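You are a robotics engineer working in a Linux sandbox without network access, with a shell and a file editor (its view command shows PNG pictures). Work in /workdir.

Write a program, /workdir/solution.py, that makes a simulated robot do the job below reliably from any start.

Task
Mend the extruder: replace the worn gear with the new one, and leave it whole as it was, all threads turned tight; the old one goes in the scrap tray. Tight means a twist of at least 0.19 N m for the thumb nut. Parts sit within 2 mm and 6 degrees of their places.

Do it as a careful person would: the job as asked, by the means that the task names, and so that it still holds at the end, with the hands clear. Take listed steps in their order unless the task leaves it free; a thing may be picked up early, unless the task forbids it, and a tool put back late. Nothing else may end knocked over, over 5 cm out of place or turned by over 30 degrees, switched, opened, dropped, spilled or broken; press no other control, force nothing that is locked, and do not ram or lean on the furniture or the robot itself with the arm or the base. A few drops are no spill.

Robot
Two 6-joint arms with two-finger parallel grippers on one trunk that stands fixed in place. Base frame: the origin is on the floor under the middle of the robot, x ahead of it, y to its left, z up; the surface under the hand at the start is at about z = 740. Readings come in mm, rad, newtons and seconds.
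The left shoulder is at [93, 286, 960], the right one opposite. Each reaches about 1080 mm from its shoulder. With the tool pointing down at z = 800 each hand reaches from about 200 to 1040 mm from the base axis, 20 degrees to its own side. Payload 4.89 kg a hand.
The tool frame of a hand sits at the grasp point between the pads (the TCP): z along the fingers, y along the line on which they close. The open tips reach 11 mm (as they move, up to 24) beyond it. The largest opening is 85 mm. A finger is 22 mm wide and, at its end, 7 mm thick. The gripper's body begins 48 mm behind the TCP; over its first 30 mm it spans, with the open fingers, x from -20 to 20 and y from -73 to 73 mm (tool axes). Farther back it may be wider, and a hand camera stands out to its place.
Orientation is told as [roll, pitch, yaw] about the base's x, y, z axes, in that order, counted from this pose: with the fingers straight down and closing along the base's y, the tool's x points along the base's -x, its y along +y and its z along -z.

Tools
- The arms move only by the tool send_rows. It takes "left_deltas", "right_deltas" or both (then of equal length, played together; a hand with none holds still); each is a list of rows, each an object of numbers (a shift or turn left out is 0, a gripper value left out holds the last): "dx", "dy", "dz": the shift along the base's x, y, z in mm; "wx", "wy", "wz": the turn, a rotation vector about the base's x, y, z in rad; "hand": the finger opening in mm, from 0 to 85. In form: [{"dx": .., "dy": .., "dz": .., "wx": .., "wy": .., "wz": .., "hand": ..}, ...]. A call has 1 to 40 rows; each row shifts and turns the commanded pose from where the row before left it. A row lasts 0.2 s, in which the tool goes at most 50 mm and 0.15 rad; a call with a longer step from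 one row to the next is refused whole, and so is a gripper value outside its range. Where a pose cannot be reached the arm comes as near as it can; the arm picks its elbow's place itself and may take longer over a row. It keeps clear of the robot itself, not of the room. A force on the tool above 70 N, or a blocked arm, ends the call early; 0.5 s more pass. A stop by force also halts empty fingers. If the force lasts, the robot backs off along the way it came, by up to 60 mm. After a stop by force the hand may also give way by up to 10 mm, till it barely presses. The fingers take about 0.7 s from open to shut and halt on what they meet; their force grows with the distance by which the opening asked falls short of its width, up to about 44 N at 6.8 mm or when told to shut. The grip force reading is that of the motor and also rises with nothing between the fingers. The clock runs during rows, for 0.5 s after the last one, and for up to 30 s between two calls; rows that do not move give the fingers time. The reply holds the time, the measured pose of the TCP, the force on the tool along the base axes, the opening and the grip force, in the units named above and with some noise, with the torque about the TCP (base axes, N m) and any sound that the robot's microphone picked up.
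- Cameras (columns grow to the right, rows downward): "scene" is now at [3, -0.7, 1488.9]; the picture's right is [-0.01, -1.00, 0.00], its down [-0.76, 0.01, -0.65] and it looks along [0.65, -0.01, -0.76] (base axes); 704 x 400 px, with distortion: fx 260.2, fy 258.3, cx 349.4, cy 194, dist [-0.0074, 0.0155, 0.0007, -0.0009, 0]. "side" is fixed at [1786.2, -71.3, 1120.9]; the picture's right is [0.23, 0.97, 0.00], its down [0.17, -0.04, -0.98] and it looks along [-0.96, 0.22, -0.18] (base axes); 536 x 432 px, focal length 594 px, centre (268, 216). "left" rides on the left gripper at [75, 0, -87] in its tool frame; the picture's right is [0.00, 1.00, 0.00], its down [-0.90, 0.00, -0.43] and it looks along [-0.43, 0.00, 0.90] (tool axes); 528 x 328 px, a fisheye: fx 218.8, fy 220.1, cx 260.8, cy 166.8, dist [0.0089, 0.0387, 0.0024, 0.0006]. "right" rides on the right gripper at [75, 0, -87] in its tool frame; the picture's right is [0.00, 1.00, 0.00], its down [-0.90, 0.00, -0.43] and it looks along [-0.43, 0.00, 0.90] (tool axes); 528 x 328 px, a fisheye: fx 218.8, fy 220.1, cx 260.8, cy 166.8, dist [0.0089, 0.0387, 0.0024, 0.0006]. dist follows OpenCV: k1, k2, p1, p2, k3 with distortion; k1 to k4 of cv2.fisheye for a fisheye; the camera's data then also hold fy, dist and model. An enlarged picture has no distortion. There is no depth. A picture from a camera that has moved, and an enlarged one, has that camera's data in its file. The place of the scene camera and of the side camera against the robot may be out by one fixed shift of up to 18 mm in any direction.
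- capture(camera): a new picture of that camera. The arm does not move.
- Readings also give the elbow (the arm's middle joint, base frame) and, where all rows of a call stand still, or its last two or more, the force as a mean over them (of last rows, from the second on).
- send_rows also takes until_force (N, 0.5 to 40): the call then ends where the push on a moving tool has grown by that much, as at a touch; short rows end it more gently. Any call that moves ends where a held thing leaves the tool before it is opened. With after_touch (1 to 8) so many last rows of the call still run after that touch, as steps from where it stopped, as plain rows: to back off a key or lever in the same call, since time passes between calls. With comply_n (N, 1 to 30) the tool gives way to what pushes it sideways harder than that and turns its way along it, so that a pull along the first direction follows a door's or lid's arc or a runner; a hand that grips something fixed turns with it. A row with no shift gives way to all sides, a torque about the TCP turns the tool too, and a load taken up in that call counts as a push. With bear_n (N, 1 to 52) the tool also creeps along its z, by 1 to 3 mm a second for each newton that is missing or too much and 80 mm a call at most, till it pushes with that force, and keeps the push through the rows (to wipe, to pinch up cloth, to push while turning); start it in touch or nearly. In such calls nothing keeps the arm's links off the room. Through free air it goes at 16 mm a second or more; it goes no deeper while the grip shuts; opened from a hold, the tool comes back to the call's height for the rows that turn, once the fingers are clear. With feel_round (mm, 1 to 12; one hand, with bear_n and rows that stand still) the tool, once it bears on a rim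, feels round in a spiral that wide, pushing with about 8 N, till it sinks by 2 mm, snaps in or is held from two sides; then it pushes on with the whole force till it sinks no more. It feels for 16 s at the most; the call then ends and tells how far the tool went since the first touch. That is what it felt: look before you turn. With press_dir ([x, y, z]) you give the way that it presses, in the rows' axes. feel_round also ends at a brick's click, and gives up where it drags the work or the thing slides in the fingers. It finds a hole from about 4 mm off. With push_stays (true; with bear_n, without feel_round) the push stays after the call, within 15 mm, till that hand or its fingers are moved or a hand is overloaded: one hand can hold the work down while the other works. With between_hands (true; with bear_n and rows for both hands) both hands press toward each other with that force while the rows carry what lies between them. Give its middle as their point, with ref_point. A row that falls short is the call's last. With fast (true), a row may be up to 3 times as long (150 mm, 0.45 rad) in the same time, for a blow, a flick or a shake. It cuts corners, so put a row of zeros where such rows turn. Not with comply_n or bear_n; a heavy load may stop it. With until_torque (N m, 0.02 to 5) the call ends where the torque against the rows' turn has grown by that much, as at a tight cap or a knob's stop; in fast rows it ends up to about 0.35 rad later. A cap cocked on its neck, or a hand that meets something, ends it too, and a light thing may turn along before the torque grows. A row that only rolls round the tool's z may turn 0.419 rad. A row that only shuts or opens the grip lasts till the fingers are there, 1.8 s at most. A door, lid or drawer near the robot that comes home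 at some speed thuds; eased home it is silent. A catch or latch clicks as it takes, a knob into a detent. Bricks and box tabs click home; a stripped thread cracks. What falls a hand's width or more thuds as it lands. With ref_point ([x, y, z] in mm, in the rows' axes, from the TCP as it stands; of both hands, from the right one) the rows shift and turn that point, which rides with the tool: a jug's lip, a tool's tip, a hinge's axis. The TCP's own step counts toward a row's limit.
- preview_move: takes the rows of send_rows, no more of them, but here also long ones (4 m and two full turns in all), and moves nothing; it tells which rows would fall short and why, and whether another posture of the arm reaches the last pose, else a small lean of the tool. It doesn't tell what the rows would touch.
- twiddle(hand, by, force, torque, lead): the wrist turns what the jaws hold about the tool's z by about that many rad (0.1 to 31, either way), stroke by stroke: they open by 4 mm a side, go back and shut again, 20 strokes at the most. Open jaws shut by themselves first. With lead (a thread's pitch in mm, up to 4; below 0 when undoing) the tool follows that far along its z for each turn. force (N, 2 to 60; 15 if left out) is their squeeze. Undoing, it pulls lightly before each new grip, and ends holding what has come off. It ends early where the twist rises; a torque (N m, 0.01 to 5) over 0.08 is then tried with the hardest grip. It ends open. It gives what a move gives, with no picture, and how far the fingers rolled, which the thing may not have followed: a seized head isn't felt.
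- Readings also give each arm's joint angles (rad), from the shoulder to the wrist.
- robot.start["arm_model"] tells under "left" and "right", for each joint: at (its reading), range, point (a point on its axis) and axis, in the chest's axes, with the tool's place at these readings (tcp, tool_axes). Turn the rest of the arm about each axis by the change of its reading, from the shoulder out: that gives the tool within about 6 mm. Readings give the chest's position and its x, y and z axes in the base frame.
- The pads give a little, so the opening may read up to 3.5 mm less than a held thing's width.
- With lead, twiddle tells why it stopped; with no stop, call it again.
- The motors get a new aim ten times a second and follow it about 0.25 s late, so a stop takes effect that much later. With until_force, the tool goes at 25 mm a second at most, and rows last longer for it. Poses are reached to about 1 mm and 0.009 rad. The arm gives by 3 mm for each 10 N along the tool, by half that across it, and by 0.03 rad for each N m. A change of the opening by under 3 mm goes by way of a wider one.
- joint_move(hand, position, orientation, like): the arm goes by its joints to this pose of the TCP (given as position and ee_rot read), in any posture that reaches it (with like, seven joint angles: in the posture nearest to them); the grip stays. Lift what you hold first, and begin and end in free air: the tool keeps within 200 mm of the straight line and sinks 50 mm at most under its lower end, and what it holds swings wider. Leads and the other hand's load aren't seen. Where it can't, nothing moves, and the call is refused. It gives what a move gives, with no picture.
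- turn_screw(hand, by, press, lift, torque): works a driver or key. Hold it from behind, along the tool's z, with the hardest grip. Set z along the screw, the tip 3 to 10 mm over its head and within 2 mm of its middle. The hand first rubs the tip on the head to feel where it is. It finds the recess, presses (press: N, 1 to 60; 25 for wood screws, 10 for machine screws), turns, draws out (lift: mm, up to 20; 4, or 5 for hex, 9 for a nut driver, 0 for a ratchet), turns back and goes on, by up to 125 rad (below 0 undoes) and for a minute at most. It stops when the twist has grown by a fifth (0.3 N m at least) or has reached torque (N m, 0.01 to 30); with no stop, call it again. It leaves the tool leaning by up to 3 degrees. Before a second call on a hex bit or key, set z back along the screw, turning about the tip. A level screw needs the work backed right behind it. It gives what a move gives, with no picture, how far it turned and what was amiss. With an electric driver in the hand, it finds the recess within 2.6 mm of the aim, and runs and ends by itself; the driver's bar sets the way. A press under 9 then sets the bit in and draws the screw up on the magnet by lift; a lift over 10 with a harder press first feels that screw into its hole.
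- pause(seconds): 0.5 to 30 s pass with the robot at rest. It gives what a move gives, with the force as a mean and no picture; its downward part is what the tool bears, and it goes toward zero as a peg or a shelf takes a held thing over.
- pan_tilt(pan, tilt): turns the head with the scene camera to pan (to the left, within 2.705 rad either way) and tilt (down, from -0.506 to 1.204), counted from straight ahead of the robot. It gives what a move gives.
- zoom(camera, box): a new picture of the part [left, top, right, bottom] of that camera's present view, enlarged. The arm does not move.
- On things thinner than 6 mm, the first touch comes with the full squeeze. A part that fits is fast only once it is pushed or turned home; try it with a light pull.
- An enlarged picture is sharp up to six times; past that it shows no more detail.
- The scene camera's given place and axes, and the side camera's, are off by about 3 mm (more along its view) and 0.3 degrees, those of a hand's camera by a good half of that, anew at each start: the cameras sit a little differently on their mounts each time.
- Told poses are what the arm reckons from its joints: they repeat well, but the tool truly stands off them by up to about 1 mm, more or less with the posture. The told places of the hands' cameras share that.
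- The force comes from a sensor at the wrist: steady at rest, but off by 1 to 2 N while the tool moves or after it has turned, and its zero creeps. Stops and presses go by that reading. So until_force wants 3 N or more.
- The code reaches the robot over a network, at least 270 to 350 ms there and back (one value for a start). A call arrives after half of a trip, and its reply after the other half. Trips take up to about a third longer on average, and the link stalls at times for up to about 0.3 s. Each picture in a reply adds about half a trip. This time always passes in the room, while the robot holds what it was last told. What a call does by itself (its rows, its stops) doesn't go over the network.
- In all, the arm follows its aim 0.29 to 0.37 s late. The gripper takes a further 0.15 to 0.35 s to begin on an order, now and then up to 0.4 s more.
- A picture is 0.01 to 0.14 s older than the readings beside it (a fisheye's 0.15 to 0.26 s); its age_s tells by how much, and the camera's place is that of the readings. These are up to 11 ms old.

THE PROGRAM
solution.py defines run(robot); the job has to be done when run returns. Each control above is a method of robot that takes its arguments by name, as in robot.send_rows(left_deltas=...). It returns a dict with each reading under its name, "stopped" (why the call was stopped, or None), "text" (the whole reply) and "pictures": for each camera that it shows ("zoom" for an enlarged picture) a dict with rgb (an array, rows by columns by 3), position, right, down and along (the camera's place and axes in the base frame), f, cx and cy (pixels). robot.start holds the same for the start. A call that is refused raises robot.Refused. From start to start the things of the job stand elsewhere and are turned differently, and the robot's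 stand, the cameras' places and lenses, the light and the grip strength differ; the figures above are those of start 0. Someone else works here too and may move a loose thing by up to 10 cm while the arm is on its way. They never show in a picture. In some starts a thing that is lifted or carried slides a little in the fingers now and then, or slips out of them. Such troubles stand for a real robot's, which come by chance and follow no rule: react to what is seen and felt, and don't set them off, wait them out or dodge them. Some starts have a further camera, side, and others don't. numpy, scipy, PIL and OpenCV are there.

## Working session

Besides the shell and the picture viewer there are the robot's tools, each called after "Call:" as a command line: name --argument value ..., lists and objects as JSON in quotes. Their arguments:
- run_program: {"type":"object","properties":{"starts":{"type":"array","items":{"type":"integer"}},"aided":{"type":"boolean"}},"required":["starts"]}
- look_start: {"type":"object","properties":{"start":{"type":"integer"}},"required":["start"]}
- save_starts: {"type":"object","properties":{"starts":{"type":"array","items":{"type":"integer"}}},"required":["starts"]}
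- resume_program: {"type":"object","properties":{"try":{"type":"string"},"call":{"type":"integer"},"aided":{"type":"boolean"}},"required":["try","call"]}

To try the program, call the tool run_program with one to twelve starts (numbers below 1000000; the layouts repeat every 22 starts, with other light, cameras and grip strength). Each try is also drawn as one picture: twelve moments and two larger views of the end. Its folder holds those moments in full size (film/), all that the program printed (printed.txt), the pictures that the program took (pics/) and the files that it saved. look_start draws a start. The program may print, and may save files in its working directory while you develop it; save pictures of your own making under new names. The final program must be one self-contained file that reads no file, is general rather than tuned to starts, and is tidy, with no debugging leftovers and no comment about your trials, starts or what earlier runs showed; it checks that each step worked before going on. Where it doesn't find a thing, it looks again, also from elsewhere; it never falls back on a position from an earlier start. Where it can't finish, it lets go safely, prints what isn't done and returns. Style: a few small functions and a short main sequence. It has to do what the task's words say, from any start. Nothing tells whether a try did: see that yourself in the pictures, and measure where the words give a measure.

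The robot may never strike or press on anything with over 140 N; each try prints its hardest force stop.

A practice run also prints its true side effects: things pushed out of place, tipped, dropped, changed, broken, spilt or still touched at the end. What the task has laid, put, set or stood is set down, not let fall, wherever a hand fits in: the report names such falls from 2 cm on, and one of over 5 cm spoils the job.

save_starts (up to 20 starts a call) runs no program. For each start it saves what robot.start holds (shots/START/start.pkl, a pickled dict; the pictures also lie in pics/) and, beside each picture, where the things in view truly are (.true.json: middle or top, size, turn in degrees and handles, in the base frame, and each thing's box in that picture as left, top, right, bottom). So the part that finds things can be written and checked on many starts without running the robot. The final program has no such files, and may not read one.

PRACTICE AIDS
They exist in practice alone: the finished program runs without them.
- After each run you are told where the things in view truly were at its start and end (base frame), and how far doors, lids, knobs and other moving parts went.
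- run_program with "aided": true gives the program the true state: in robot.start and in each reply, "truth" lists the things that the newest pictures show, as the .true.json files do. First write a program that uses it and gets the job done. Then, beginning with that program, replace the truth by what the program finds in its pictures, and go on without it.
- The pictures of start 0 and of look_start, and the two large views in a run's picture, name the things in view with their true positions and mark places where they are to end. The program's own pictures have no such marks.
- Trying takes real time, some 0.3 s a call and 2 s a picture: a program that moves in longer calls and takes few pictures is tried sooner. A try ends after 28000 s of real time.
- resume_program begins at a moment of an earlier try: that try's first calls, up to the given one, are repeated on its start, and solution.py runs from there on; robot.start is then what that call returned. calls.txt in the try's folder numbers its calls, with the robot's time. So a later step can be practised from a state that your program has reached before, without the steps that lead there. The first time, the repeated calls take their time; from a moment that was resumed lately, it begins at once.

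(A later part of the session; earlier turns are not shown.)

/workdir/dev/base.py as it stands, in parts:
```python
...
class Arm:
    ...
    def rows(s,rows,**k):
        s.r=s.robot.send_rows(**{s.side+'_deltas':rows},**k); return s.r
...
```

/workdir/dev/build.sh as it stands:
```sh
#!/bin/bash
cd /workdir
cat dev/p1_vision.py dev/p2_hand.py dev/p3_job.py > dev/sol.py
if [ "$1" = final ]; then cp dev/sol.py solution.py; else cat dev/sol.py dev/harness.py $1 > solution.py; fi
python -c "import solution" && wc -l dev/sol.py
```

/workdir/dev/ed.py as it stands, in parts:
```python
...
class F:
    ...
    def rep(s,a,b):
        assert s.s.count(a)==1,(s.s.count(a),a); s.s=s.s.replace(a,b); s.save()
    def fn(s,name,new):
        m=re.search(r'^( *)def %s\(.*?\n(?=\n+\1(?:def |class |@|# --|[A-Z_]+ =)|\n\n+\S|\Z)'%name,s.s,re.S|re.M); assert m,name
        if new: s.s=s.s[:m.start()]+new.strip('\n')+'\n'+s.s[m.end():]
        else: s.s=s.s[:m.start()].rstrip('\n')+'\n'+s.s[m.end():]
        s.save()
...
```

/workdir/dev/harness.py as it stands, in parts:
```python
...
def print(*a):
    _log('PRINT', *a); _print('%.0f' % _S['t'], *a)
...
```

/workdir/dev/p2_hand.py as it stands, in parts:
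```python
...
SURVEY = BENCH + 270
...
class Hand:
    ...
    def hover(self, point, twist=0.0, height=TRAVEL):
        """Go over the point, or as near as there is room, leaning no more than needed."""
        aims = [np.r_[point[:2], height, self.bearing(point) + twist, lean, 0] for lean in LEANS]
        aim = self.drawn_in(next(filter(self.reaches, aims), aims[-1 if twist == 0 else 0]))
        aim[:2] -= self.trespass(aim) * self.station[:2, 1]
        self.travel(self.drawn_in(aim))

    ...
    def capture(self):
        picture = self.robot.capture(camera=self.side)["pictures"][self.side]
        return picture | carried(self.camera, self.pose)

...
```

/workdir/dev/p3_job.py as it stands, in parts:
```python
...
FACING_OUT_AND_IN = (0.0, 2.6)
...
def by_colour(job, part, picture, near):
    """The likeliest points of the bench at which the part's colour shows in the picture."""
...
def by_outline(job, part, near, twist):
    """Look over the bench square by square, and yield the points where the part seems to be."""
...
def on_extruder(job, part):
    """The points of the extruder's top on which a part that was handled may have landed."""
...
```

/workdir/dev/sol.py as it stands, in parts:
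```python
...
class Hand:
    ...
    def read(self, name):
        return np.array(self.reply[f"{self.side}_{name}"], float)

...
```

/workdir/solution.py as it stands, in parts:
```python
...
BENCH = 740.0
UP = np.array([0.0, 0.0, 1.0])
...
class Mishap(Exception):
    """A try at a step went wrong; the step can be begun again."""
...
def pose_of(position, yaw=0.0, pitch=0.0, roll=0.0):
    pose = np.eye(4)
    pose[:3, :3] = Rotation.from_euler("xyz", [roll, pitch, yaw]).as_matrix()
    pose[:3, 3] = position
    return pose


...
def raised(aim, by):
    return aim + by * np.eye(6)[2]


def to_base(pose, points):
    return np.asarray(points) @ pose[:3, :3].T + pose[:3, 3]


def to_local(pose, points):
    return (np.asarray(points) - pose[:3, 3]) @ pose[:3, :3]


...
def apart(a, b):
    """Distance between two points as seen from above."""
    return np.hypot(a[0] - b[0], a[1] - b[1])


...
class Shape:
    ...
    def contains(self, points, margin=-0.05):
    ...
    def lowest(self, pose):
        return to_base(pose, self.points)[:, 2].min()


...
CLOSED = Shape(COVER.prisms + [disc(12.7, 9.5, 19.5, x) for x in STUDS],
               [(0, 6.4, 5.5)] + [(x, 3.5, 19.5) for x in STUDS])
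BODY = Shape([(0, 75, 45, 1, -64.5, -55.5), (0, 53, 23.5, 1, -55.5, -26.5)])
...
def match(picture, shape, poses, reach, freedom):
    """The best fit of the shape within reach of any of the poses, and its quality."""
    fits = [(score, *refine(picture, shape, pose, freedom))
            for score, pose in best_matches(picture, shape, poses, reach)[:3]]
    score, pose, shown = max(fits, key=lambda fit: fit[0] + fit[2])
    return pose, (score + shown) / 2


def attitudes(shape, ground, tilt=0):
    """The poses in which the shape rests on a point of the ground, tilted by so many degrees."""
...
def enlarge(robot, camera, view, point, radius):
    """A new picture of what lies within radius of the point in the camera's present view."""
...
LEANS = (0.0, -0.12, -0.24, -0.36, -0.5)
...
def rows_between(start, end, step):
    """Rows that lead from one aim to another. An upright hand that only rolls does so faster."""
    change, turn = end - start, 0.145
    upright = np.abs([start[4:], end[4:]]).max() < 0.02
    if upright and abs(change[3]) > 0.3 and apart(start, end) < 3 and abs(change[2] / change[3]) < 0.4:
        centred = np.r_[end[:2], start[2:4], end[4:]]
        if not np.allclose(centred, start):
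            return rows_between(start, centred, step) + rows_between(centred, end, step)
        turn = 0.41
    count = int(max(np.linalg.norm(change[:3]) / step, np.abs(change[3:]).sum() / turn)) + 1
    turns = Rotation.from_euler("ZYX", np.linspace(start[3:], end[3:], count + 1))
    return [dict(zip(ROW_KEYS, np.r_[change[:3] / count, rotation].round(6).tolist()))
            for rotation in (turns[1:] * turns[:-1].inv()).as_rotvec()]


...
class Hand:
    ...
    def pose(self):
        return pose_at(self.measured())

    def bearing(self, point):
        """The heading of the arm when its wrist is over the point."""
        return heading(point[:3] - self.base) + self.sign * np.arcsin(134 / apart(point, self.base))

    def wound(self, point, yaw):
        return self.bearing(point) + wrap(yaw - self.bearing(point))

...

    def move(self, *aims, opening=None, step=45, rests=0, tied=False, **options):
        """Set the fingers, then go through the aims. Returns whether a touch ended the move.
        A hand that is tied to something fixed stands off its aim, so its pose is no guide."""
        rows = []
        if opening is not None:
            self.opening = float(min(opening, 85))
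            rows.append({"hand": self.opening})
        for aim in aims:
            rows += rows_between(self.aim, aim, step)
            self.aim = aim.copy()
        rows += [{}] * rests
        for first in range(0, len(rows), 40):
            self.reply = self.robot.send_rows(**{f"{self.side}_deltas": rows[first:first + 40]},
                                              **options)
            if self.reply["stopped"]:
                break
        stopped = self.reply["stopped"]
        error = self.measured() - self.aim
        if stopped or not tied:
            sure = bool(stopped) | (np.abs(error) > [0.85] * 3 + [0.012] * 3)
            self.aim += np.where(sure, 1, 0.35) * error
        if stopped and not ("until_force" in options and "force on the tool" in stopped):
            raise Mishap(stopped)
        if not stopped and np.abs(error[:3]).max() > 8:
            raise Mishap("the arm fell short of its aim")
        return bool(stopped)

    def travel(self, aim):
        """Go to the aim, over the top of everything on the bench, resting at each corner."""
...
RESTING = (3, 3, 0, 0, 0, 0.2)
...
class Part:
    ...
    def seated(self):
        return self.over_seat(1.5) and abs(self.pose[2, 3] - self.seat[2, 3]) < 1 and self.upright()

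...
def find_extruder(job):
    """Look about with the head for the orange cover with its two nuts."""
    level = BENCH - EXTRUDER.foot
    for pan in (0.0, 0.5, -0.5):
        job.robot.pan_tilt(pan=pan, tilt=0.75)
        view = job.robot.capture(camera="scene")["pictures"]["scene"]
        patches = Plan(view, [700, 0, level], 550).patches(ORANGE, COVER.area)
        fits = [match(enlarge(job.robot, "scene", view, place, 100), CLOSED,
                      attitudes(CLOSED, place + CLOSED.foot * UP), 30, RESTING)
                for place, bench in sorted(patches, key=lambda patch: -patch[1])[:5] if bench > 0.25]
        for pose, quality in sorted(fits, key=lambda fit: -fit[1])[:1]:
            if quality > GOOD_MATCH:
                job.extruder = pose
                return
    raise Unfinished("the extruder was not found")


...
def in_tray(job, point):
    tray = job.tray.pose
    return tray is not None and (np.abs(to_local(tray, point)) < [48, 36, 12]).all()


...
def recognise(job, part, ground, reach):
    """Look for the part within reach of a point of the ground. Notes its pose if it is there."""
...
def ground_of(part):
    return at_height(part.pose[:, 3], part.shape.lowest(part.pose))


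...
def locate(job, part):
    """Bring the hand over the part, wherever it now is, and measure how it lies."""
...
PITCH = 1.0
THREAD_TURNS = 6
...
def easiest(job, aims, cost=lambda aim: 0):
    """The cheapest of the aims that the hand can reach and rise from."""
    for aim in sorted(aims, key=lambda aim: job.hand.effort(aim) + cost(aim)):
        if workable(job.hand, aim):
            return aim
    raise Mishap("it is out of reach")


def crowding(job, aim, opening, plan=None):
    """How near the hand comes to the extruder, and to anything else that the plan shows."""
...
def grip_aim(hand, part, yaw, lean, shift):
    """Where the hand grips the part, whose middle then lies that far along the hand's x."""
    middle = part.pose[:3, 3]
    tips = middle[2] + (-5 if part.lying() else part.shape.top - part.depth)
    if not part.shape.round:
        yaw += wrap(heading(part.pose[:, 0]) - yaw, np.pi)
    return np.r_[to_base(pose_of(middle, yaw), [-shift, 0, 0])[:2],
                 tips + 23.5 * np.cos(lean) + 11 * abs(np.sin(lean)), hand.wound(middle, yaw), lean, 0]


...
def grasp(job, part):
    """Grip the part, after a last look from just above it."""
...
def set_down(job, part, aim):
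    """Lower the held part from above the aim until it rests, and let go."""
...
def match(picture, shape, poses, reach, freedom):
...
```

```bash
cd /workdir; sed -n 421,900p dev/p3_job.py
```

```text
    """Ask the fingers for that much less than the width, and go on to the aims."""
    hand.move(*aims, opening=width - by, tied=tied)
    if abs(hand.read("grip_width") - width) > 2.5:
        raise Mishap("the fingers did not close on it")


def grasp(job, part):
    """Grip the part, after a last look from just above it."""
    hand = job.hand
    grip = choose_grip(job, part)
    before, in_place = part.pose, part.seated()
    aim = grip_aim(hand, part, *grip)
    part.blocked += (aim,)
    hand.move(opening=grip_opening(part, grip[0]))
    hand.travel(raised(aim, CLEAR + 5 * part.lying()))
    if not recognise(job, part, ground_of(part), 8) or part.pose[:3, 2] @ before[:3, 2] < 0.95:
        raise Mishap("it is no longer where it was")
    if in_place and part.seated():
        part.seat = nudged(part.seat, np.r_[part.pose[:3, 3] - part.seat[:3, 3], 0, 0, 0])
    aim = grip_aim(hand, part, *grip)
    if apart(aim, hand.aim) > 0.4:
        hand.move(raised(aim, hand.aim[2] - aim[2]))
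    if hand.move(aim, step=3, until_force=6):
        if hand.aim[2] > aim[2] + 3:
            raise Mishap("the fingers met something beside it")
        hand.move(raised(hand.aim, 1))
    squeeze(hand, grip_width(part, grip[0]), 8, tied=part.over_seat())
    part.blocked = ()
    hand.load, hand.gripped_at = np.linalg.inv(hand.pose) @ part.pose, aim
    hand.load[1, 3] = 0


def release(job, part):
    """Let go of the part and rise from it."""
    hand = job.hand
    part.pose, hand.load = hand.pose @ hand.load, None
    hand.move(opening=hand.read("grip_width") + 12)
    hand.move(raised(hand.aim, CLEAR), step=10)


def check_load(hand, part):
    """Look at the held part, and note how far it has sunk in the fingers."""
    expected = hand.pose @ hand.load
    picture = hand.look(expected[:3, 3], part.shape.radius + 10)
    poses = [nudged(expected, [0, 0, -sunk, 0, 0, 0]) for sunk in range(11)]
    pose, quality = match(picture, part.shape, poses, 3, LOOSE)
    tilted = pose[:3, 2] @ expected[:3, 2] < np.cos(0.1)
    if quality < GOOD_MATCH or tilted or apart(pose[:, 3], expected[:, 3]) > 2.5:
        raise Mishap("it has shifted in the fingers")
    hand.load = np.linalg.inv(hand.pose) @ match(picture, part.shape, poses, 0, SINKING)[0]


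def set_down(job, part, aim):
    """Lower the held part from above the aim until it rests, and let go."""
    hand = job.hand
    hand.travel(raised(aim, 14))
    if not hand.move(raised(aim, -12), step=2, until_force=4):
        raise Mishap("nothing bears it there")
    release(job, part)


def park(job, part):
    """Stand the held part on a clear spot of the bench."""
    hand = job.hand
    place = clear_spot(job, part.shape.radius + 10) - part.shape.foot * UP
    aims = placing_aims(hand, hand.load, place, ALL_ROUND)
    set_down(job, part, easiest(job, aims, lambda aim: crowding(job, aim, part.width + 12)))


def tip_up(job, part):
    """Set the held part down with the hand leaning far over, so that it makes a quarter turn."""
    hand, lean = job.hand, 1.0
    place = clear_spot(job, 40)
    height = BENCH - part.shape.lowest(pose_of([0, 0, 0], 0, lean) @ hand.load)
    aims = [np.r_[place[:2], height, hand.wound(place, yaw), lean, 0] for yaw in ALL_ROUND]
    set_down(job, part, easiest(job, aims, lambda aim: crowding(job, aim, 40)
                                - apart(to_base(pose_at(aim), 242 * UP), job.extruder[:, 3]) / 100))


def lay_down(job, part):
    """Lay the held part on a clear spot, where it can be gripped the right way round."""
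    hand, place = job.hand, clear_spot(job, 40)
    height = BENCH - part.shape.lowest(hand.load)
    set_down(job, part, np.r_[place[:2], height, hand.bearing(place) + np.pi / 4, 0, 0])


def put_back(job, part):
    set_down(job, part, job.hand.gripped_at)


def put_aside(job, part):
    """Set the held part down on the bench, upright or a step nearer to it."""
    axis = job.hand.load[:3, 2]
    if axis[2] > 0.7:
        park(job, part)
    elif min(axis[0], axis[2]) < -0.6:
        tip_up(job, part)
    else:
        lay_down(job, part)


def insert(job, part, above=0.0):
    """Lower the held part over its studs or shaft, to at most that far above its seat."""
    hand = job.hand
    hand.travel(raised(easiest(job, seating_aims(hand, part, hand.load)), CLEAR + 6))
    check_load(hand, part)
    aim = easiest(job, seating_aims(hand, part, hand.load))
    hand.move(raised(aim, hand.aim[2] - aim[2]))
    hand.move(raised(aim, -2), step=2, until_force=5)
    if hand.aim[2] > aim[2] + above + 2.5:
        hand.feel_in()
    if hand.aim[2] > aim[2] + above + 2.5:
        raise Mishap("it does not go down into its place")
    return aim


def spin(hand, nut, seated, turns, force):
    """Turn the gripped nut along its thread, stroke by stroke; turns over 0 undo it. seated is
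    the hand's aim with the nut right down."""
    def aim_at(yaw, lift):
        return np.r_[raised(seated, np.clip(lift, 0.3, PITCH * THREAD_TURNS + 0.3))[:3], yaw, seated[4:]]

    yaws = hand.bearing(seated) + np.sign(turns) * np.linspace(-2.9, 2.9, 59)
    yaws = [yaw for yaw in yaws if hand.reaches(raised(aim_at(yaw, 0), 10))]
    yaw, lift, left = hand.aim[3], hand.aim[2] - seated[2], 2 * np.pi * turns
    while abs(left) > 0.05:
        if np.sign(turns) * (yaws[-1] - yaw) < 0.1:
            yaw = yaws[0]
            hand.move(aim_at(yaw, lift), opening=nut.width + 9)
        stroke = min(yaws[-1] - yaw, left, key=abs)
        yaw, lift, left = yaw + stroke, lift + PITCH * stroke / (2 * np.pi), left - stroke
        squeeze(hand, nut.width, force, aim_at(yaw, lift))


def unscrew(hand, nut):
    """Turn the gripped nut until a light pull lifts it."""
    lift = nut.pose[2, 3] - nut.seat[2, 3]
    seated = raised(hand.aim, -lift)
    for turns in (max(THREAD_TURNS + 0.3 - lift / PITCH, 1), 1, 1, 1):
        spin(hand, nut, seated, turns, 8)
        aim = hand.aim.copy()
        if not hand.move(raised(aim, 4), step=1, tied=True, until_force=5):
            return
        hand.move(aim, tied=True)
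    raise Mishap("it does not come off its stud")


def wrench(hand, nut, seated):
    """Turn the nut on in small steps with the hardest grip. Returns the twist that it bore."""
    aim = np.r_[seated[:3], hand.bearing(seated) + 0.5, seated[4:]]
    hand.move(aim, opening=nut.width + 9, rests=3)
    idle = peak = hand.read("moment")[2]
    squeeze(hand, nut.width, 12)
    for _ in range(10):
        aim[3] -= 0.1
        hand.move(aim, tied=True)
        peak = max(peak, hand.read("moment")[2])
        if peak - idle > TIGHT + 0.1:
            break
    hand.move(hand.aim, opening=nut.width + 9, rests=3)
    return peak - max(idle, hand.read("moment")[2])


def screw_on(hand, nut, seated):
    """Run the gripped nut down with a light grip, then turn it tight."""
    turns = (hand.aim[2] - seated[2]) / PITCH + 0.8
    for _ in range(4):
        spin(hand, nut, seated, -turns, 3.3)
        twist = wrench(hand, nut, seated)
        nut.tight = twist > TIGHT + 0.04
        if nut.tight:
            return
        turns = 1.5 if twist < TIGHT / 2 else 0
    raise Mishap("it does not turn tight")


# ---------------------------------------------------------------- the steps

def take_off(job, part):
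    """Take a nut or the cover off the extruder and put it aside. Returns whether that is done."""
    if not EXTRUDER.contains(to_local(job.extruder, at_height(part.pose[:, 3], BENCH + 20)), 15):
        return True
    grasp(job, part)
    if part.shape is NUT and part.over_seat():
        unscrew(job.hand, part)
    put_aside(job, part)
    return False


def scrap(job, part):
    """Put the part into the scrap tray. Returns whether it is there."""
    hand = job.hand
    locate(job, job.tray)
    if in_tray(job, part.pose[:3, 3]):
        return True
    locate(job, part)
    grasp(job, part)
    locate(job, job.tray)
    middle = job.tray.pose[:3, 3]
    aims = []
    for twist, lean in [(0, lean) for lean in LEANS] + [(2.8, 0.75), (2.8, 0.95)]:
        held = pose_of([0, 0, 0], hand.bearing(middle) + twist, lean) @ hand.load
        aims.append(np.r_[middle[:2] - held[:2, 3], BENCH + 4 - part.shape.lowest(held),
                          hand.bearing(middle) + twist, lean, 0])
    aim = easiest(job, aims, lambda aim: crowding(job, aim, part.width + 12))
    hand.travel(raised(aim, 40))
    if not recognise(job, job.tray, ground_of(job.tray), 10) or apart(job.tray.pose[:, 3], middle) > 12:
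        raise Mishap("the tray is no longer where it was")
    set_down(job, part, aim)
    return False


def check_on(job, part):
    """Make sure that a scrapped part is still in the tray. Returns whether it is."""
    return scrap(job, part)


def put_on(job, part):
    """Bring the part to its seat; a nut is screwed tight. Returns whether that is done."""
    hand, is_nut = job.hand, part.shape is NUT
    if part.seated() and part.tight == is_nut:
        return True
    grasp(job, part)
    if not part.upright():
        put_aside(job, part)
        return False
    if is_nut and part.over_seat():
        screw_on(hand, part, easiest(job, seating_aims(hand, part, hand.load)))
    elif is_nut:
        screw_on(hand, part, insert(job, part, PITCH * THREAD_TURNS))
    else:
        insert(job, part)
    release(job, part)
    return False


def on_thread(hand, part):
    offset = to_local(part.seat, (hand.pose @ hand.load)[:3, 3])
    return part.shape is NUT and (np.abs(offset) < [4, 4, 9]).all()


def free_hand(job, part):
    """After a mishap: leave a nut on its thread, set down whatever else is held, and rise."""
    hand = job.hand
    for way in (put_aside, put_aside, put_back, release):
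        with suppress(Mishap, job.robot.Refused):
            if hand.holds():
                (release if on_thread(hand, part) else way)(job, part)
            hand.move(opening=hand.read("grip_width") + 8)
            hand.travel(hand.overhead(hand.aim))
            hand.move(opening=50)
            return
    raise Unfinished("the hand does not come free")


def see_to(job, step, part):
    """Look at the part and work on it, until the step reports that it is done."""
    for _ in range(16):
        try:
            locate(job, part)
            if step(job, part):
                return
        except (Mishap, job.robot.Refused) as mishap:
            print(f"{part.name}: {mishap}")
            free_hand(job, part)
        except Unfinished:
            free_hand(job, part)
            raise
    raise Unfinished("a step went wrong too often")


def run(robot):
    job = Job(robot)
    near_nut, far_nut, cover, worn_gear, new_gear = job.parts
    steps = [(take_off, near_nut), (take_off, far_nut), (take_off, cover), (scrap, worn_gear),
             (put_on, new_gear), (put_on, cover), (put_on, far_nut), (put_on, near_nut),
             (check_on, worn_gear)]
    try:
        find_extruder(job)
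        choose_hand(job)
        measure_seats(job, 40)
        calibrate_camera(job)
        measure_seats(job, 8)
        while steps:
            see_to(job, *steps[0])
            steps.pop(0)
        print("The extruder is mended.")
    except (Unfinished, Mishap, robot.Refused) as reason:
        print(f"Stopped, because {reason}.")
        for step, part in steps:
            print(f"Not done: {step.__name__.replace('_', ' ')} the {part.name}")
    if job.hand:
        with suppress(Mishap, robot.Refused):
            job.hand.retire()
```

```bash
cd /workdir; cat dev/mv.py; cat dev/lg.py; cat dev/harness.py; ls runs | tail -15; ls runs/022_start184 runs/022_start184/pics | head -40
```

```text
import sys,pickle,time,glob; sys.path.insert(0,'dev')
from sol import *
from PIL import Image
np.set_printoptions(precision=2,suppress=True,linewidth=200)
def load(n):
    M,P=pickle.load(open(f'runs/{n}/log.pkl','rb')); return M,P
def pic(m):
    p=dict(m['pic']); p['rgb']=cv2.imdecode(np.frombuffer(p.pop('jpg'),'u1'),1); return p
def draw(pic,shape,pose,txt=''):
    im=pic['rgb'].copy()
    if pose is not None:
        for u,v in project(pic,shape.edges(pose,pic['position'])[0])[::2]: cv2.circle(im,(int(u*16),int(v*16)),14,(0,255,255),-1,cv2.LINE_AA,4)
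    cv2.putText(im,txt,(4,24),0,.8,(0,0,0),4); cv2.putText(im,txt,(4,24),0,.8,(255,255,0),2)
    return im
def sheet(ims,fn='pics/a.png',nc=4,size=400):
    ims=[cv2.resize(m,(size,size*m.shape[0]//m.shape[1]),interpolation=cv2.INTER_AREA) for m in ims]
    h=max(m.shape[0] for m in ims)
    W=np.zeros((-(-len(ims)//nc)*h,min(nc,len(ims))*size,3),'u1')
    for i,m in enumerate(ims): W[i//nc*h:i//nc*h+m.shape[0],i%nc*size:i%nc*size+size]=m
    Image.fromarray(W).save(fn)
def desc(p): return f"{p[:3,3]} tilt {np.degrees(np.arccos(min(1,p[2,2]))):.1f}/{np.degrees(heading(p[:3,2])):.0f} yaw {np.degrees(heading(p[:3,0])):.1f}"
def plan(m,txt=''):
    p=pic(m); P=Plan(p,m['centre'],m['reach'])
    im=sample(p['rgb'],project(p,P.grid),cv2.BORDER_CONSTANT)
    im[P.bench>0]=np.minimum(im[P.bench>0]*[.6,.8,1.2],255)
    im=im[::-1].copy(); cv2.putText(im,txt,(4,18),0,.6,(0,255,255),2); return im
if __name__=='__main__':
    ims=[]
    for a in sys.argv[1:]:
        if 'start' in a: M,P=load(a); n=a.split('start')[1]
        elif a[0]=='P': ims.append(plan(P[int(a[1:])],n+' '+a))
        elif a[0]=='R': ims.append(draw(pic(P[int(a[1:])]),None,None,n+' '+a))
        else: m=M[int(a)]; ims.append(draw(pic(m),globals()[m['shape']],m['pose'],f"{n} M{a} {m['q']:.2f}"))
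    sheet(ims)
"""lg.py run from_pattern to_pattern [filter]"""
import sys,re
L=open('runs/'+sys.argv[1]+'/log.txt').read().split('\n')
def idx(p,a=0):
    try: t=float(p); return next((i for i in range(a,len(L)) if L[i][:7].strip() and float(L[i][:7])>=t),len(L))
    except ValueError: return next((i for i in range(a,len(L)) if re.search(p,L[i])),len(L))
a=idx(sys.argv[2]); b=idx(sys.argv[3],a+1); f=sys.argv[4] if len(sys.argv)>4 else ''
for l in L[a:b]:
    if re.search(r'zoom cam|capture cam|[<>] recognise|> (clear_spot|choose_grip|locate|spin|release|check_load|set_down)',l) or not re.search(f,l): continue
    l=re.sub(r'\s+',' ',l).replace(', ',' ').replace('thumb ','').replace('until_force','uf').replace('tilt 0.0/','t0/').replace('[ ','[').replace(' ]',']').replace('extruder ','')
    l=re.sub(r't0/\S+ ','',l); l=re.sub(r'STOP stopped in row \d+ \(\w+ hand\): the force on the tool changed.*','TOUCH',l)
    l=re.sub(r'\[(-?0\.0(?:0\d)?) (-?0\.0(?:0\d)?) (\S+)\] F',r'y\3 F',l); l=re.sub(r'F \[(\S+) (\S+) (\S+)\]',lambda m:'F %d %d %d'%tuple(round(float(x)) for x in m.groups()),l)
    l=re.sub(r' Mz \S+','',l); l=re.sub(r'seat \[[^\]]*\d\d\.[^\]]*\]','',l)
    if re.match(r' ?\S+ M\d+',l): l=l.split('TRUE')[0]
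    print(l[:230])


# ================================================================ DEV HARNESS (not for the final file)
import pickle as _pk, traceback as _tb, json as _js
np.set_printoptions(precision=2, suppress=True, linewidth=200)
_S = dict(t=0.0, n=0, truth=None, job=None, robot=None)
_LOG, _M, _PL = [], [], []
def _log(*a): _LOG.append('%7.1f ' % _S['t'] + ' '.join(str(x) for x in a))
_print = print
def print(*a):
    _log('PRINT', *a); _print('%.0f' % _S['t'], *a)
def _d(p): return '%s tilt %.1f/%.0f yaw %.1f' % (p[:3, 3], np.degrees(np.arccos(np.clip(p[2, 2], -1, 1))), np.degrees(heading(p[:3, 2])), np.degrees(heading(p[:3, 0])))
def _sn(shape): return [k for k, v in globals().items() if v is shape][0]
def _near(p):
    T = [t for t in (_S['truth'] or []) if 'centre' in t and t['name'] in ('thumb nut', 'new gear', 'worn gear', 'extruder cover', 'scrap tray')]
    if not T: return ''
    t = min(T, key=lambda t: np.linalg.norm(np.array(t['centre']) - p))
    return 'TRUE %s %s yaw %s tilt %s' % (t['name'], t['centre'], t['yaw'], t.get('tilt'))
def _pack(pic):
    p = {k: v for k, v in pic.items() if k not in ('rgb', 'shades')}
    p['jpg'] = cv2.imencode('.jpg', pic['rgb'], [cv2.IMWRITE_JPEG_QUALITY, 96])[1].tobytes()
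    return p
class _Spy:
    def __init__(s, robot): s._r = robot; s.start = robot.start; s.Refused = robot.Refused
    def __getattr__(s, name):
        def call(**k):
            r = getattr(s._r, name)(**k); _S['n'] += 1
            _S['t'] = r.get('time', _S['t'])
            if r.get('truth'): _S['truth'] = r['truth']
            h = 'right' if 'right_deltas' in k else 'left' if 'left_deltas' in k or not _S['job'].hand else _S['job'].hand.side
            rows = k.get(h + '_deltas', [])
            o = ' '.join('%s=%s' % (a, b) for a, b in k.items() if 'deltas' not in a)
            if name in ('send_rows', 'pause'):
                x = [l for l in r['text'].split('\n') if not l.startswith(('left', 'right', 'chest', 'head', 'time')) and l.strip() and l.strip() != (r['stopped'] or '').strip()]
                _log('  #%d' % _S['n'], 'n%d' % len(rows), ('h%.1f' % rows[0]['hand']) if rows and 'hand' in rows[0] else '', o, r[h + '_position'], r[h + '_ee_rot'], 'F', r[h + '_force'], 'Mz', r[h + '_moment'][2], 'w', r[h + '_grip_width'], 'g', r[h + '_grasp_force'], 'STOP ' + r['stopped'][:110] if r['stopped'] else '', '| ' + ' | '.join(x)[:300] if x else '')
            else: _log('  #%d' % _S['n'], name, o)
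            return r
        return call
def _wrap(name):
    f = globals()[name]
    def g(*a, **k):
        _log('>', name, *[x.name for x in a if isinstance(x, Part)], *[x.__name__ for x in a if callable(x)])
        r = f(*a, **k)
        if r is not None: _log('<', name, np.array(r) if isinstance(r, tuple) else r)
        if name == 'recognise' and r: _log('  POSE', a[1].name, _d(a[1].pose), 'seat', None if a[1].seat is None else a[1].pose[:3, 3] - a[1].seat[:3, 3], _near(a[1].pose[:3, 3]))
        if name in ('grasp', 'check_load'): _log('  LOAD', a[1].name, _d(_S['job'].hand.load))
        if name == 'calibrate_camera': _log('  CAM', a[0].hand.camera['position'], a[0].head_error)
        return r
    g.__name__ = name; globals()[name] = g
for _n in 'find_extruder measure_seats calibrate_camera recognise locate clear_spot choose_grip grasp release check_load set_down park tip_up insert spin unscrew wrench screw_on free_hand see_to'.split():
    if _n in globals(): _wrap(_n)
_match = match
def match(picture, shape, poses, reach, freedom):
    pose, q = _match(picture, shape, poses, reach, freedom)
    if _S.get('pic') is picture:
        if q - (0.1 if 15 < np.degrees(np.arccos(abs(poses[0][2, 2]) - 1e-9)) < 50 else 0) < _M[-1]['q'] or freedom is SINKING: return pose, q
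        _M.pop(); _LOG.pop()
    _S['pic'] = picture
    _log('  M%d' % len(_M), _sn(shape), 'q %.2f' % q, _d(pose), _near(pose[:3, 3]))
    h = _S['job'].hand
    _M.append(dict(pic=_pack(picture), shape=_sn(shape), poses=poses, reach=reach, freedom=freedom, pose=pose, q=q, t=_S['t'], truth=_S['truth'], hand=h and h.pose, load=h and h.load, by=_tb.extract_stack()[-2].name))
    return pose, q
_plan_init = Plan.__init__
def _pi(s, picture, centre, reach):
    _plan_init(s, picture, centre, reach); _log('  P%d' % len(_PL)); _PL.append(dict(pic=_pack(picture), centre=centre, reach=reach, t=_S['t']))
Plan.__init__ = _pi
_job_init = Job.__init__
def _ji(s, robot): _job_init(s, robot); _S['job'] = s
Job.__init__ = _ji
_run = run
def run(robot):
    try: _run(_Spy(robot))
    except Exception: print(_tb.format_exc()[-900:])
    finally:
        open('log.txt', 'w').write('\n'.join(_LOG) + '\n'); _pk.dump((_M, _PL), open('log.pkl', 'wb'))
021_start190
021_start192
021_start197
022_start157
022_start177
022_start179
022_start181
022_start184
022_start185
022_start187
022_start189
022_start191
022_start193
022_start196
022_start198
runs/022_start184:
calls.txt
film
film.png
log.pkl
log.txt
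pics
printed.txt
solution.py

runs/022_start184/pics:
000_left.json
000_left.png
000_right.json
000_right.png
000_scene.json
000_scene.png
000_side.json
000_side.png
002_scene.json
002_scene.png
003_zoom.json
003_zoom.png
004_zoom.json
004_zoom.png
005_scene.json
005_scene.png
010_zoom.json
010_zoom.png
013_zoom.json
013_zoom.png
015_zoom.json
015_zoom.png
018_zoom.json
018_zoom.png
020_zoom.json
020_zoom.png
022_zoom.json
022_zoom.png
026_zoom.json
```

```bash
cd /workdir; python dev/lg.py 022_start184 'see_to new gear' 'grasp new' 'P\d|M\d' | head -12; python dev/lg.py 022_start187 'see_to new gear' 'grasp new' 'P\d|M\d' | head -12; python dev/mv.py 022_start184 P6 P7 P8 R6 022_start187 P6 P7 P8 R6
```

```text
 284.9 P6
 289.1 M24 GEAR q 0.32 [860.07 158.39 752.17] tilt 106.1/-123 yaw 56.5 
 294.3 M25 GEAR q 0.27 [953.48 -211.13 750.12] tilt 103.3/-149 yaw 31.3 
 299.7 P7
 302.5 M26 GEAR q 0.64 [829.22 169.81 749.46] tilt 162.4/2 yaw 178.8 
 309.9 P8
 313.5 M27 GEAR q 0.33 [857.22 146.14 749.43] tilt 86.9/42 yaw 53.3 
 319.7 M28 GEAR q 0.47 [827.77 163.95 731.03] tilt 176.3/-108 yaw 179.7 
 324.5 M29 GEAR q 0.64 [889.07 26.39 734.19] tilt 7.8/145 yaw -0.3 
 329.6 M30 GEAR q 0.31 [697.69 154.74 739.7] tilt 85.9/-40 yaw -40.3 
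 334.9 M31 GEAR q 0.41 [876.11 158.22 752.38] tilt 92.5/-134 yaw 52.9 
 340.1 M32 GEAR q 0.32 [809.51 254.76 745.54] tilt 90.9/136 yaw -58.0 
 290.5 P6
 295.5 P7
 299.2 P8
 305.0 M24 GEAR q 0.50 [865.67 131.93 747.08] tilt 2.5/-139 yaw -1.8 
 309.5 M25 GEAR q 0.47 [862.86 127.51 730.73] tilt 178.0/-127 yaw -179.5 
 314.7 M26 GEAR q 0.26 [905.63 93.85 748.06] tilt 101.8/-42 yaw 134.8 
 320.0 M27 GEAR q 0.31 [733.3 119.04 740.82] tilt 88.2/-49 yaw -43.4 
 325.6 M28 GEAR q 0.37 [914.3 119.94 749.07] tilt 103.3/132 yaw -46.7 
 330.7 M29 GEAR q 0.33 [844.45 218.54 748.2] tilt 92.0/138 yaw -44.1 
 336.2 M30 GEAR q 0.25 [781.47 60.24 732.04] tilt 92.3/-130 yaw 40.0 
 341.6 M31 GEAR q 0.19 [962.45 -7.99 754.2] tilt 87.0/110 yaw 110.5 
 347.3 M32 GEAR q 0.16 [765.4 268.27 747.24] tilt 102.8/-139 yaw 40.5 
```

View /workdir/pics/a.png

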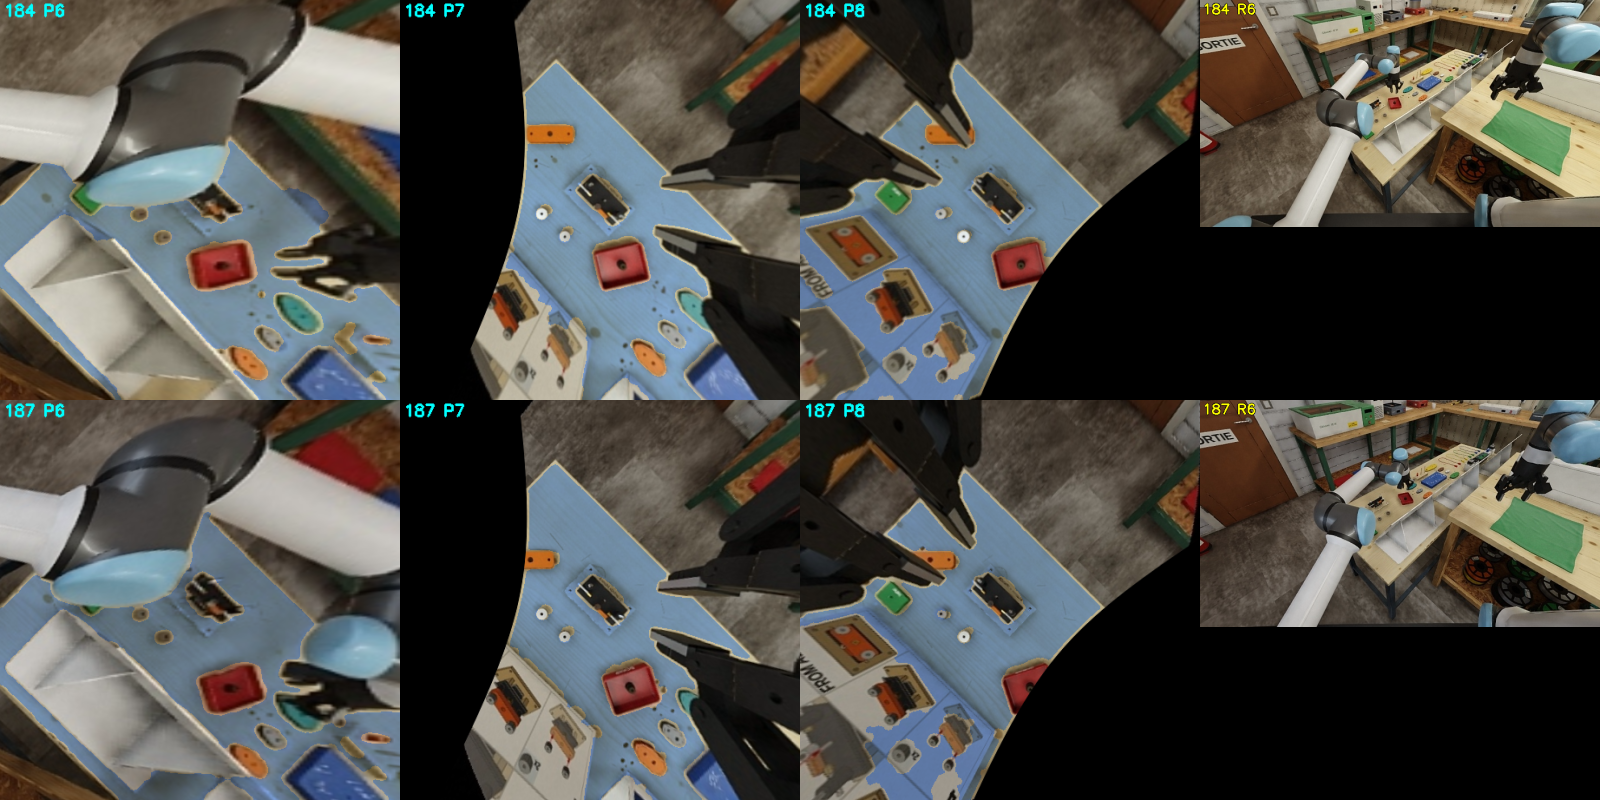

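```bash
cd /workdir/dev; cp p1_vision.py /tmp/p1.bak; cp p2_hand.py /tmp/p2.bak; cp p3_job.py /tmp/p3.bak; cat ed.py; python - <<'E'
from ed import F
F(3).rep("FACING_OUT_AND_IN = (0.0, 2.6)\n", "FACINGS = (0.0, 1.3, 2.6, -1.3)\n")
F(3).rep("""    for twist in FACING_OUT_AND_IN:
        job.hand.hover(near, twist, SURVEY)
        yield from by_colour(job, part, job.hand.capture(), near)
        yield from known + on_extruder(job, part)
    for twist in FACING_OUT_AND_IN:
        yield from by_outline(job, part, near, twist)
    yield from known + on_extruder(job, part)
""", """    for twist in FACINGS:
        job.hand.hover(near, twist, SURVEY)
        yield from by_colour(job, part, job.hand.capture(), near)
        yield from known + on_extruder(job, part)
    for twist in FACINGS[::2]:
        yield from by_outline(job, part, near, twist)
""")
E
cd ..; dev/build.sh final; awk 'length>100{print FILENAME":"FNR": "$0}' dev/p1_vision.py dev/p2_hand.py dev/p3_job.py; python -m pyflakes solution.py; python -m pycodestyle --max-line-length=100 solution.py | head
```

```text
import re
class F:
    def __init__(s,n): s.n='/workdir/dev/'+{1:'p1_vision.py',2:'p2_hand.py',3:'p3_job.py'}.get(n,n); s.s=open(s.n).read()
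    def rep(s,a,b):
        assert s.s.count(a)==1,(s.s.count(a),a); s.s=s.s.replace(a,b); s.save()
    def fn(s,name,new):
        m=re.search(r'^( *)def %s\(.*?\n(?=\n+\1(?:def |class |@|# --|[A-Z_]+ =)|\n\n+\S|\Z)'%name,s.s,re.S|re.M); assert m,name
        if new: s.s=s.s[:m.start()]+new.strip('\n')+'\n'+s.s[m.end():]
        else: s.s=s.s[:m.start()].rstrip('\n')+'\n'+s.s[m.end():]
        s.save()
    def save(s): open(s.n,'w').write(s.s)
1277 dev/sol.py
dev/p2_hand.py:16:     if upright and abs(change[3]) > 0.3 and apart(start, end) < 3 and abs(change[2] / change[3]) < 0.4:
dev/p2_hand.py:58:         self.base = np.add(robot.start["chest position"], robot.start["arm_model"][side]["point"][0])
dev/p2_hand.py:194:         self.reply = self.robot.send_rows(**{f"{self.side}_deltas": [{}] * 3}, bear_n=10, feel_round=4)
dev/p3_job.py:67:                 for place, bench in sorted(patches, key=lambda patch: -patch[1])[:5] if bench > 0.25]
dev/p3_job.py:127:     hand.camera["position"] -= np.linalg.lstsq(np.vstack(terms), np.hstack(sightings), rcond=None)[0][:3]
dev/p3_job.py:196:     if BODY.contains(to_local(job.extruder, point), 2) or any(apart(point, twin) < 10 for twin in twins):
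dev/p3_job.py:208:     if abs(gap) > 0.035 * np.linalg.norm(pose[:3, 3] - picture["position"]) or abs(tilt - square) > 0.15:
dev/p3_job.py:366:                  tips + 23.5 * np.cos(lean) + 11 * abs(np.sin(lean)), hand.wound(middle, yaw), lean, 0]
dev/p3_job.py:540:         return np.r_[raised(seated, np.clip(lift, 0.3, PITCH * THREAD_TURNS + 0.3))[:3], yaw, seated[4:]]
dev/p3_job.py:626:     if not recognise(job, job.tray, ground_of(job.tray), 10) or apart(job.tray.pose[:, 3], middle) > 12:
python3.13: No module named pyflakes
python3.13: No module named pycodestyle
```

```bash
cd /workdir; python - <<'E'
import ast,re,collections
src=open('dev/sol.py').read(); t=ast.parse(src)
names=collections.Counter(re.findall(r'[A-Za-z_]\w*',re.sub(r'"""[\s\S]*?"""|#.*','',src)))
defs=[]
for n in ast.walk(t):
    if isinstance(n,(ast.FunctionDef,ast.ClassDef)): defs.append(n.name)
    if isinstance(n,ast.FunctionDef):
        loads={x.id for x in ast.walk(n) if isinstance(x,ast.Name) and isinstance(x.ctx,ast.Load)}
        stores={x.id for x in ast.walk(n) if isinstance(x,ast.Name) and isinstance(x.ctx,ast.Store)}|{a.arg for a in n.args.args}
        u=stores-loads-{'_','self'}
        if u: print('unused local',n.name,u)
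for n in t.body:
    if isinstance(n,ast.Assign): defs+=[x.id for x in ast.walk(n.targets[0]) if isinstance(x,ast.Name)]
print([d for d in defs if names[d]<2])
L=sorted(((n.end_lineno-n.lineno+1,n.name) for n in ast.walk(t) if isinstance(n,ast.FunctionDef)),reverse=True); print(len(L),L[:12])
E
```

```text
['run']
123 [(26, 'move'), (24, 'grasp'), (23, 'run'), (22, 'refine'), (22, 'choose_grip'), (21, 'scrap'), (20, 'edges'), (20, 'best_matches'), (17, 'put_on'), (17, 'clear_spot'), (17, '__init__'), (16, 'spin')]
```

```bash
cd /workdir/dev; python - <<'E'
from ed import F
F(2).rep("""    upright = np.abs([start[4:], end[4:]]).max() < 0.02
    if upright and abs(change[3]) > 0.3 and apart(start, end) < 3 and abs(change[2] / change[3]) < 0.4:
""", """    upright = np.abs([start[4:], end[4:]]).max() < 0.02
    rolling = abs(change[3]) > max(0.3, 2.5 * abs(change[2])) and apart(start, end) < 3
    if upright and rolling:
""")
F(2).rep("""        self.base = np.add(robot.start["chest position"], robot.start["arm_model"][side]["point"][0])
""", """        first_joint = robot.start["arm_model"][side]["point"][0]
        self.base = np.add(robot.start["chest position"], first_joint)
""")
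F(2).rep("""    def move(self, *aims,""", """    def send(self, rows, **options):
        self.reply = self.robot.send_rows(**{f"{self.side}_deltas": rows}, **options)

    def move(self, *aims,""")
F(2).rep("""            self.reply = self.robot.send_rows(**{f"{self.side}_deltas": rows[first:first + 40]},
                                              **options)
""", """            self.send(rows[first:first + 40], **options)
""")
F(2).rep("""        self.reply = self.robot.send_rows(**{f"{self.side}_deltas": [{}] * 3}, bear_n=10, feel_round=4)
""", """        self.send([{}] * 3, bear_n=10, feel_round=4)
""")
F(3).rep("""        fits = [match(enlarge(job.robot, "scene", view, place, 100), CLOSED,
                      attitudes(CLOSED, place + CLOSED.foot * UP), 30, RESTING)
                for place, bench in sorted(patches, key=lambda patch: -patch[1])[:5] if bench > 0.25]
""", """        likeliest = sorted(patches, key=lambda patch: -patch[1])[:5]
        fits = [match(enlarge(job.robot, "scene", view, place, 100), CLOSED,
                      attitudes(CLOSED, place + CLOSED.foot * UP), 30, RESTING)
                for place, bench in likeliest if bench > 0.25]
""")
F(3).rep("""    hand.camera["position"] -= np.linalg.lstsq(np.vstack(terms), np.hstack(sightings), rcond=None)[0][:3]
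""", """    errors = np.linalg.lstsq(np.vstack(terms), np.hstack(sightings), rcond=None)[0]
    hand.camera["position"] -= errors[:3]
""")
F(3).rep("""    if BODY.contains(to_local(job.extruder, point), 2) or any(apart(point, twin) < 10 for twin in twins):
""", """    in_body = BODY.contains(to_local(job.extruder, point), 2)
    if in_body or any(apart(point, twin) < 10 for twin in twins):
""")
F(3).rep("""    if abs(gap) > 0.035 * np.linalg.norm(pose[:3, 3] - picture["position"]) or abs(tilt - square) > 0.15:
""", """    distance = np.linalg.norm(pose[:3, 3] - picture["position"])
    if abs(gap) > 0.035 * distance or abs(tilt - square) > 0.15:
""")
F(3).rep("""    return np.r_[to_base(pose_of(middle, yaw), [-shift, 0, 0])[:2],
                 tips + 23.5 * np.cos(lean) + 11 * abs(np.sin(lean)), hand.wound(middle, yaw), lean, 0]
""", """    x, y, _ = to_base(pose_of(middle, yaw), [-shift, 0, 0])
    z = tips + 23.5 * np.cos(lean) + 11 * abs(np.sin(lean))
    return np.array([x, y, z, hand.wound(middle, yaw), lean, 0])
""")
F(3).rep("""        return np.r_[raised(seated, np.clip(lift, 0.3, PITCH * THREAD_TURNS + 0.3))[:3], yaw, seated[4:]]
""", """        lift = np.clip(lift, 0.3, PITCH * THREAD_TURNS + 0.3)
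        return np.r_[raised(seated, lift)[:3], yaw, seated[4:]]
""")
F(3).fn('scrap', '''
def tray_aim(job, part):
    """The aim at which the held part rests in the middle of the tray."""
    hand, middle = job.hand, job.tray.pose[:3, 3]
    aims = []
    for twist, lean in [(0, lean) for lean in LEANS] + [(2.8, 0.75), (2.8, 0.95)]:
        held = pose_of([0, 0, 0], hand.bearing(middle) + twist, lean) @ hand.load
        aims.append(np.r_[middle[:2] - held[:2, 3], BENCH + 4 - part.shape.lowest(held),
                          hand.bearing(middle) + twist, lean, 0])
    return easiest(job, aims, lambda aim: crowding(job, aim, part.width + 12))


def scrap(job, part):
    """Put the part into the scrap tray. Returns whether it is there."""
    tray = job.tray
    locate(job, tray)
    if in_tray(job, part.pose[:3, 3]):
        return True
    locate(job, part)
    grasp(job, part)
    locate(job, tray)
    aim, middle = tray_aim(job, part), tray.pose[:3, 3]
    job.hand.travel(raised(aim, 40))
    if not recognise(job, tray, ground_of(tray), 10) or apart(tray.pose[:, 3], middle) > 12:
        raise Mishap("the tray is no longer where it was")
    set_down(job, part, aim)
    return False
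''')
E
cd ..; dev/build.sh final; awk 'length>100' solution.py; diff <(cat /tmp/p1.bak /tmp/p2.bak /tmp/p3.bak) solution.py | head -150
```

```text
1292 dev/sol.py
385c385,386
<     if upright and abs(change[3]) > 0.3 and apart(start, end) < 3 and abs(change[2] / change[3]) < 0.4:
---
>     rolling = abs(change[3]) > max(0.3, 2.5 * abs(change[2])) and apart(start, end) < 3
>     if upright and rolling:
427c428,429
<         self.base = np.add(robot.start["chest position"], robot.start["arm_model"][side]["point"][0])
---
>         first_joint = robot.start["arm_model"][side]["point"][0]
>         self.base = np.add(robot.start["chest position"], first_joint)
488a491,493
>     def send(self, rows, **options):
>         self.reply = self.robot.send_rows(**{f"{self.side}_deltas": rows}, **options)
> 
501,502c506
<             self.reply = self.robot.send_rows(**{f"{self.side}_deltas": rows[first:first + 40]},
<                                               **options)
---
>             self.send(rows[first:first + 40], **options)
563c567
<         self.reply = self.robot.send_rows(**{f"{self.side}_deltas": [{}] * 3}, bear_n=10, feel_round=4)
---
>         self.send([{}] * 3, bear_n=10, feel_round=4)
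574c578
< FACING_OUT_AND_IN = (0.0, 2.6)
---
> FACINGS = (0.0, 1.3, 2.6, -1.3)
628a633
>         likeliest = sorted(patches, key=lambda patch: -patch[1])[:5]
631c636
<                 for place, bench in sorted(patches, key=lambda patch: -patch[1])[:5] if bench > 0.25]
---
>                 for place, bench in likeliest if bench > 0.25]
691c696,697
<     hand.camera["position"] -= np.linalg.lstsq(np.vstack(terms), np.hstack(sightings), rcond=None)[0][:3]
---
>     errors = np.linalg.lstsq(np.vstack(terms), np.hstack(sightings), rcond=None)[0]
>     hand.camera["position"] -= errors[:3]
760c766,767
<     if BODY.contains(to_local(job.extruder, point), 2) or any(apart(point, twin) < 10 for twin in twins):
---
>     in_body = BODY.contains(to_local(job.extruder, point), 2)
>     if in_body or any(apart(point, twin) < 10 for twin in twins):
772c779,780
<     if abs(gap) > 0.035 * np.linalg.norm(pose[:3, 3] - picture["position"]) or abs(tilt - square) > 0.15:
---
>     distance = np.linalg.norm(pose[:3, 3] - picture["position"])
>     if abs(gap) > 0.035 * distance or abs(tilt - square) > 0.15:
826c834
<     for twist in FACING_OUT_AND_IN:
---
>     for twist in FACINGS:
830c838
<     for twist in FACING_OUT_AND_IN:
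---
>     for twist in FACINGS[::2]:
832d839
<     yield from known + on_extruder(job, part)
930,931c937,939
<     return np.r_[to_base(pose_of(middle, yaw), [-shift, 0, 0])[:2],
<                  tips + 23.5 * np.cos(lean) + 11 * abs(np.sin(lean)), hand.wound(middle, yaw), lean, 0]
---
>     x, y, _ = to_base(pose_of(middle, yaw), [-shift, 0, 0])
>     z = tips + 23.5 * np.cos(lean) + 11 * abs(np.sin(lean))
>     return np.array([x, y, z, hand.wound(middle, yaw), lean, 0])
1105c1113,1114
<         return np.r_[raised(seated, np.clip(lift, 0.3, PITCH * THREAD_TURNS + 0.3))[:3], yaw, seated[4:]]
---
>         lift = np.clip(lift, 0.3, PITCH * THREAD_TURNS + 0.3)
>         return np.r_[raised(seated, lift)[:3], yaw, seated[4:]]
1173a1183,1193
> def tray_aim(job, part):
>     """The aim at which the held part rests in the middle of the tray."""
>     hand, middle = job.hand, job.tray.pose[:3, 3]
>     aims = []
>     for twist, lean in [(0, lean) for lean in LEANS] + [(2.8, 0.75), (2.8, 0.95)]:
>         held = pose_of([0, 0, 0], hand.bearing(middle) + twist, lean) @ hand.load
>         aims.append(np.r_[middle[:2] - held[:2, 3], BENCH + 4 - part.shape.lowest(held),
>                           hand.bearing(middle) + twist, lean, 0])
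>     return easiest(job, aims, lambda aim: crowding(job, aim, part.width + 12))
> 
> 
1176,1177c1196,1197
<     hand = job.hand
<     locate(job, job.tray)
---
>     tray = job.tray
>     locate(job, tray)
1182,1191c1202,1205
<     locate(job, job.tray)
<     middle = job.tray.pose[:3, 3]
<     aims = []
<     for twist, lean in [(0, lean) for lean in LEANS] + [(2.8, 0.75), (2.8, 0.95)]:
<         held = pose_of([0, 0, 0], hand.bearing(middle) + twist, lean) @ hand.load
<         aims.append(np.r_[middle[:2] - held[:2, 3], BENCH + 4 - part.shape.lowest(held),
<                           hand.bearing(middle) + twist, lean, 0])
<     aim = easiest(job, aims, lambda aim: crowding(job, aim, part.width + 12))
<     hand.travel(raised(aim, 40))
<     if not recognise(job, job.tray, ground_of(job.tray), 10) or apart(job.tray.pose[:, 3], middle) > 12:
---
>     locate(job, tray)
>     aim, middle = tray_aim(job, part), tray.pose[:3, 3]
>     job.hand.travel(raised(aim, 40))
>     if not recognise(job, tray, ground_of(tray), 10) or apart(tray.pose[:, 3], middle) > 12:
```

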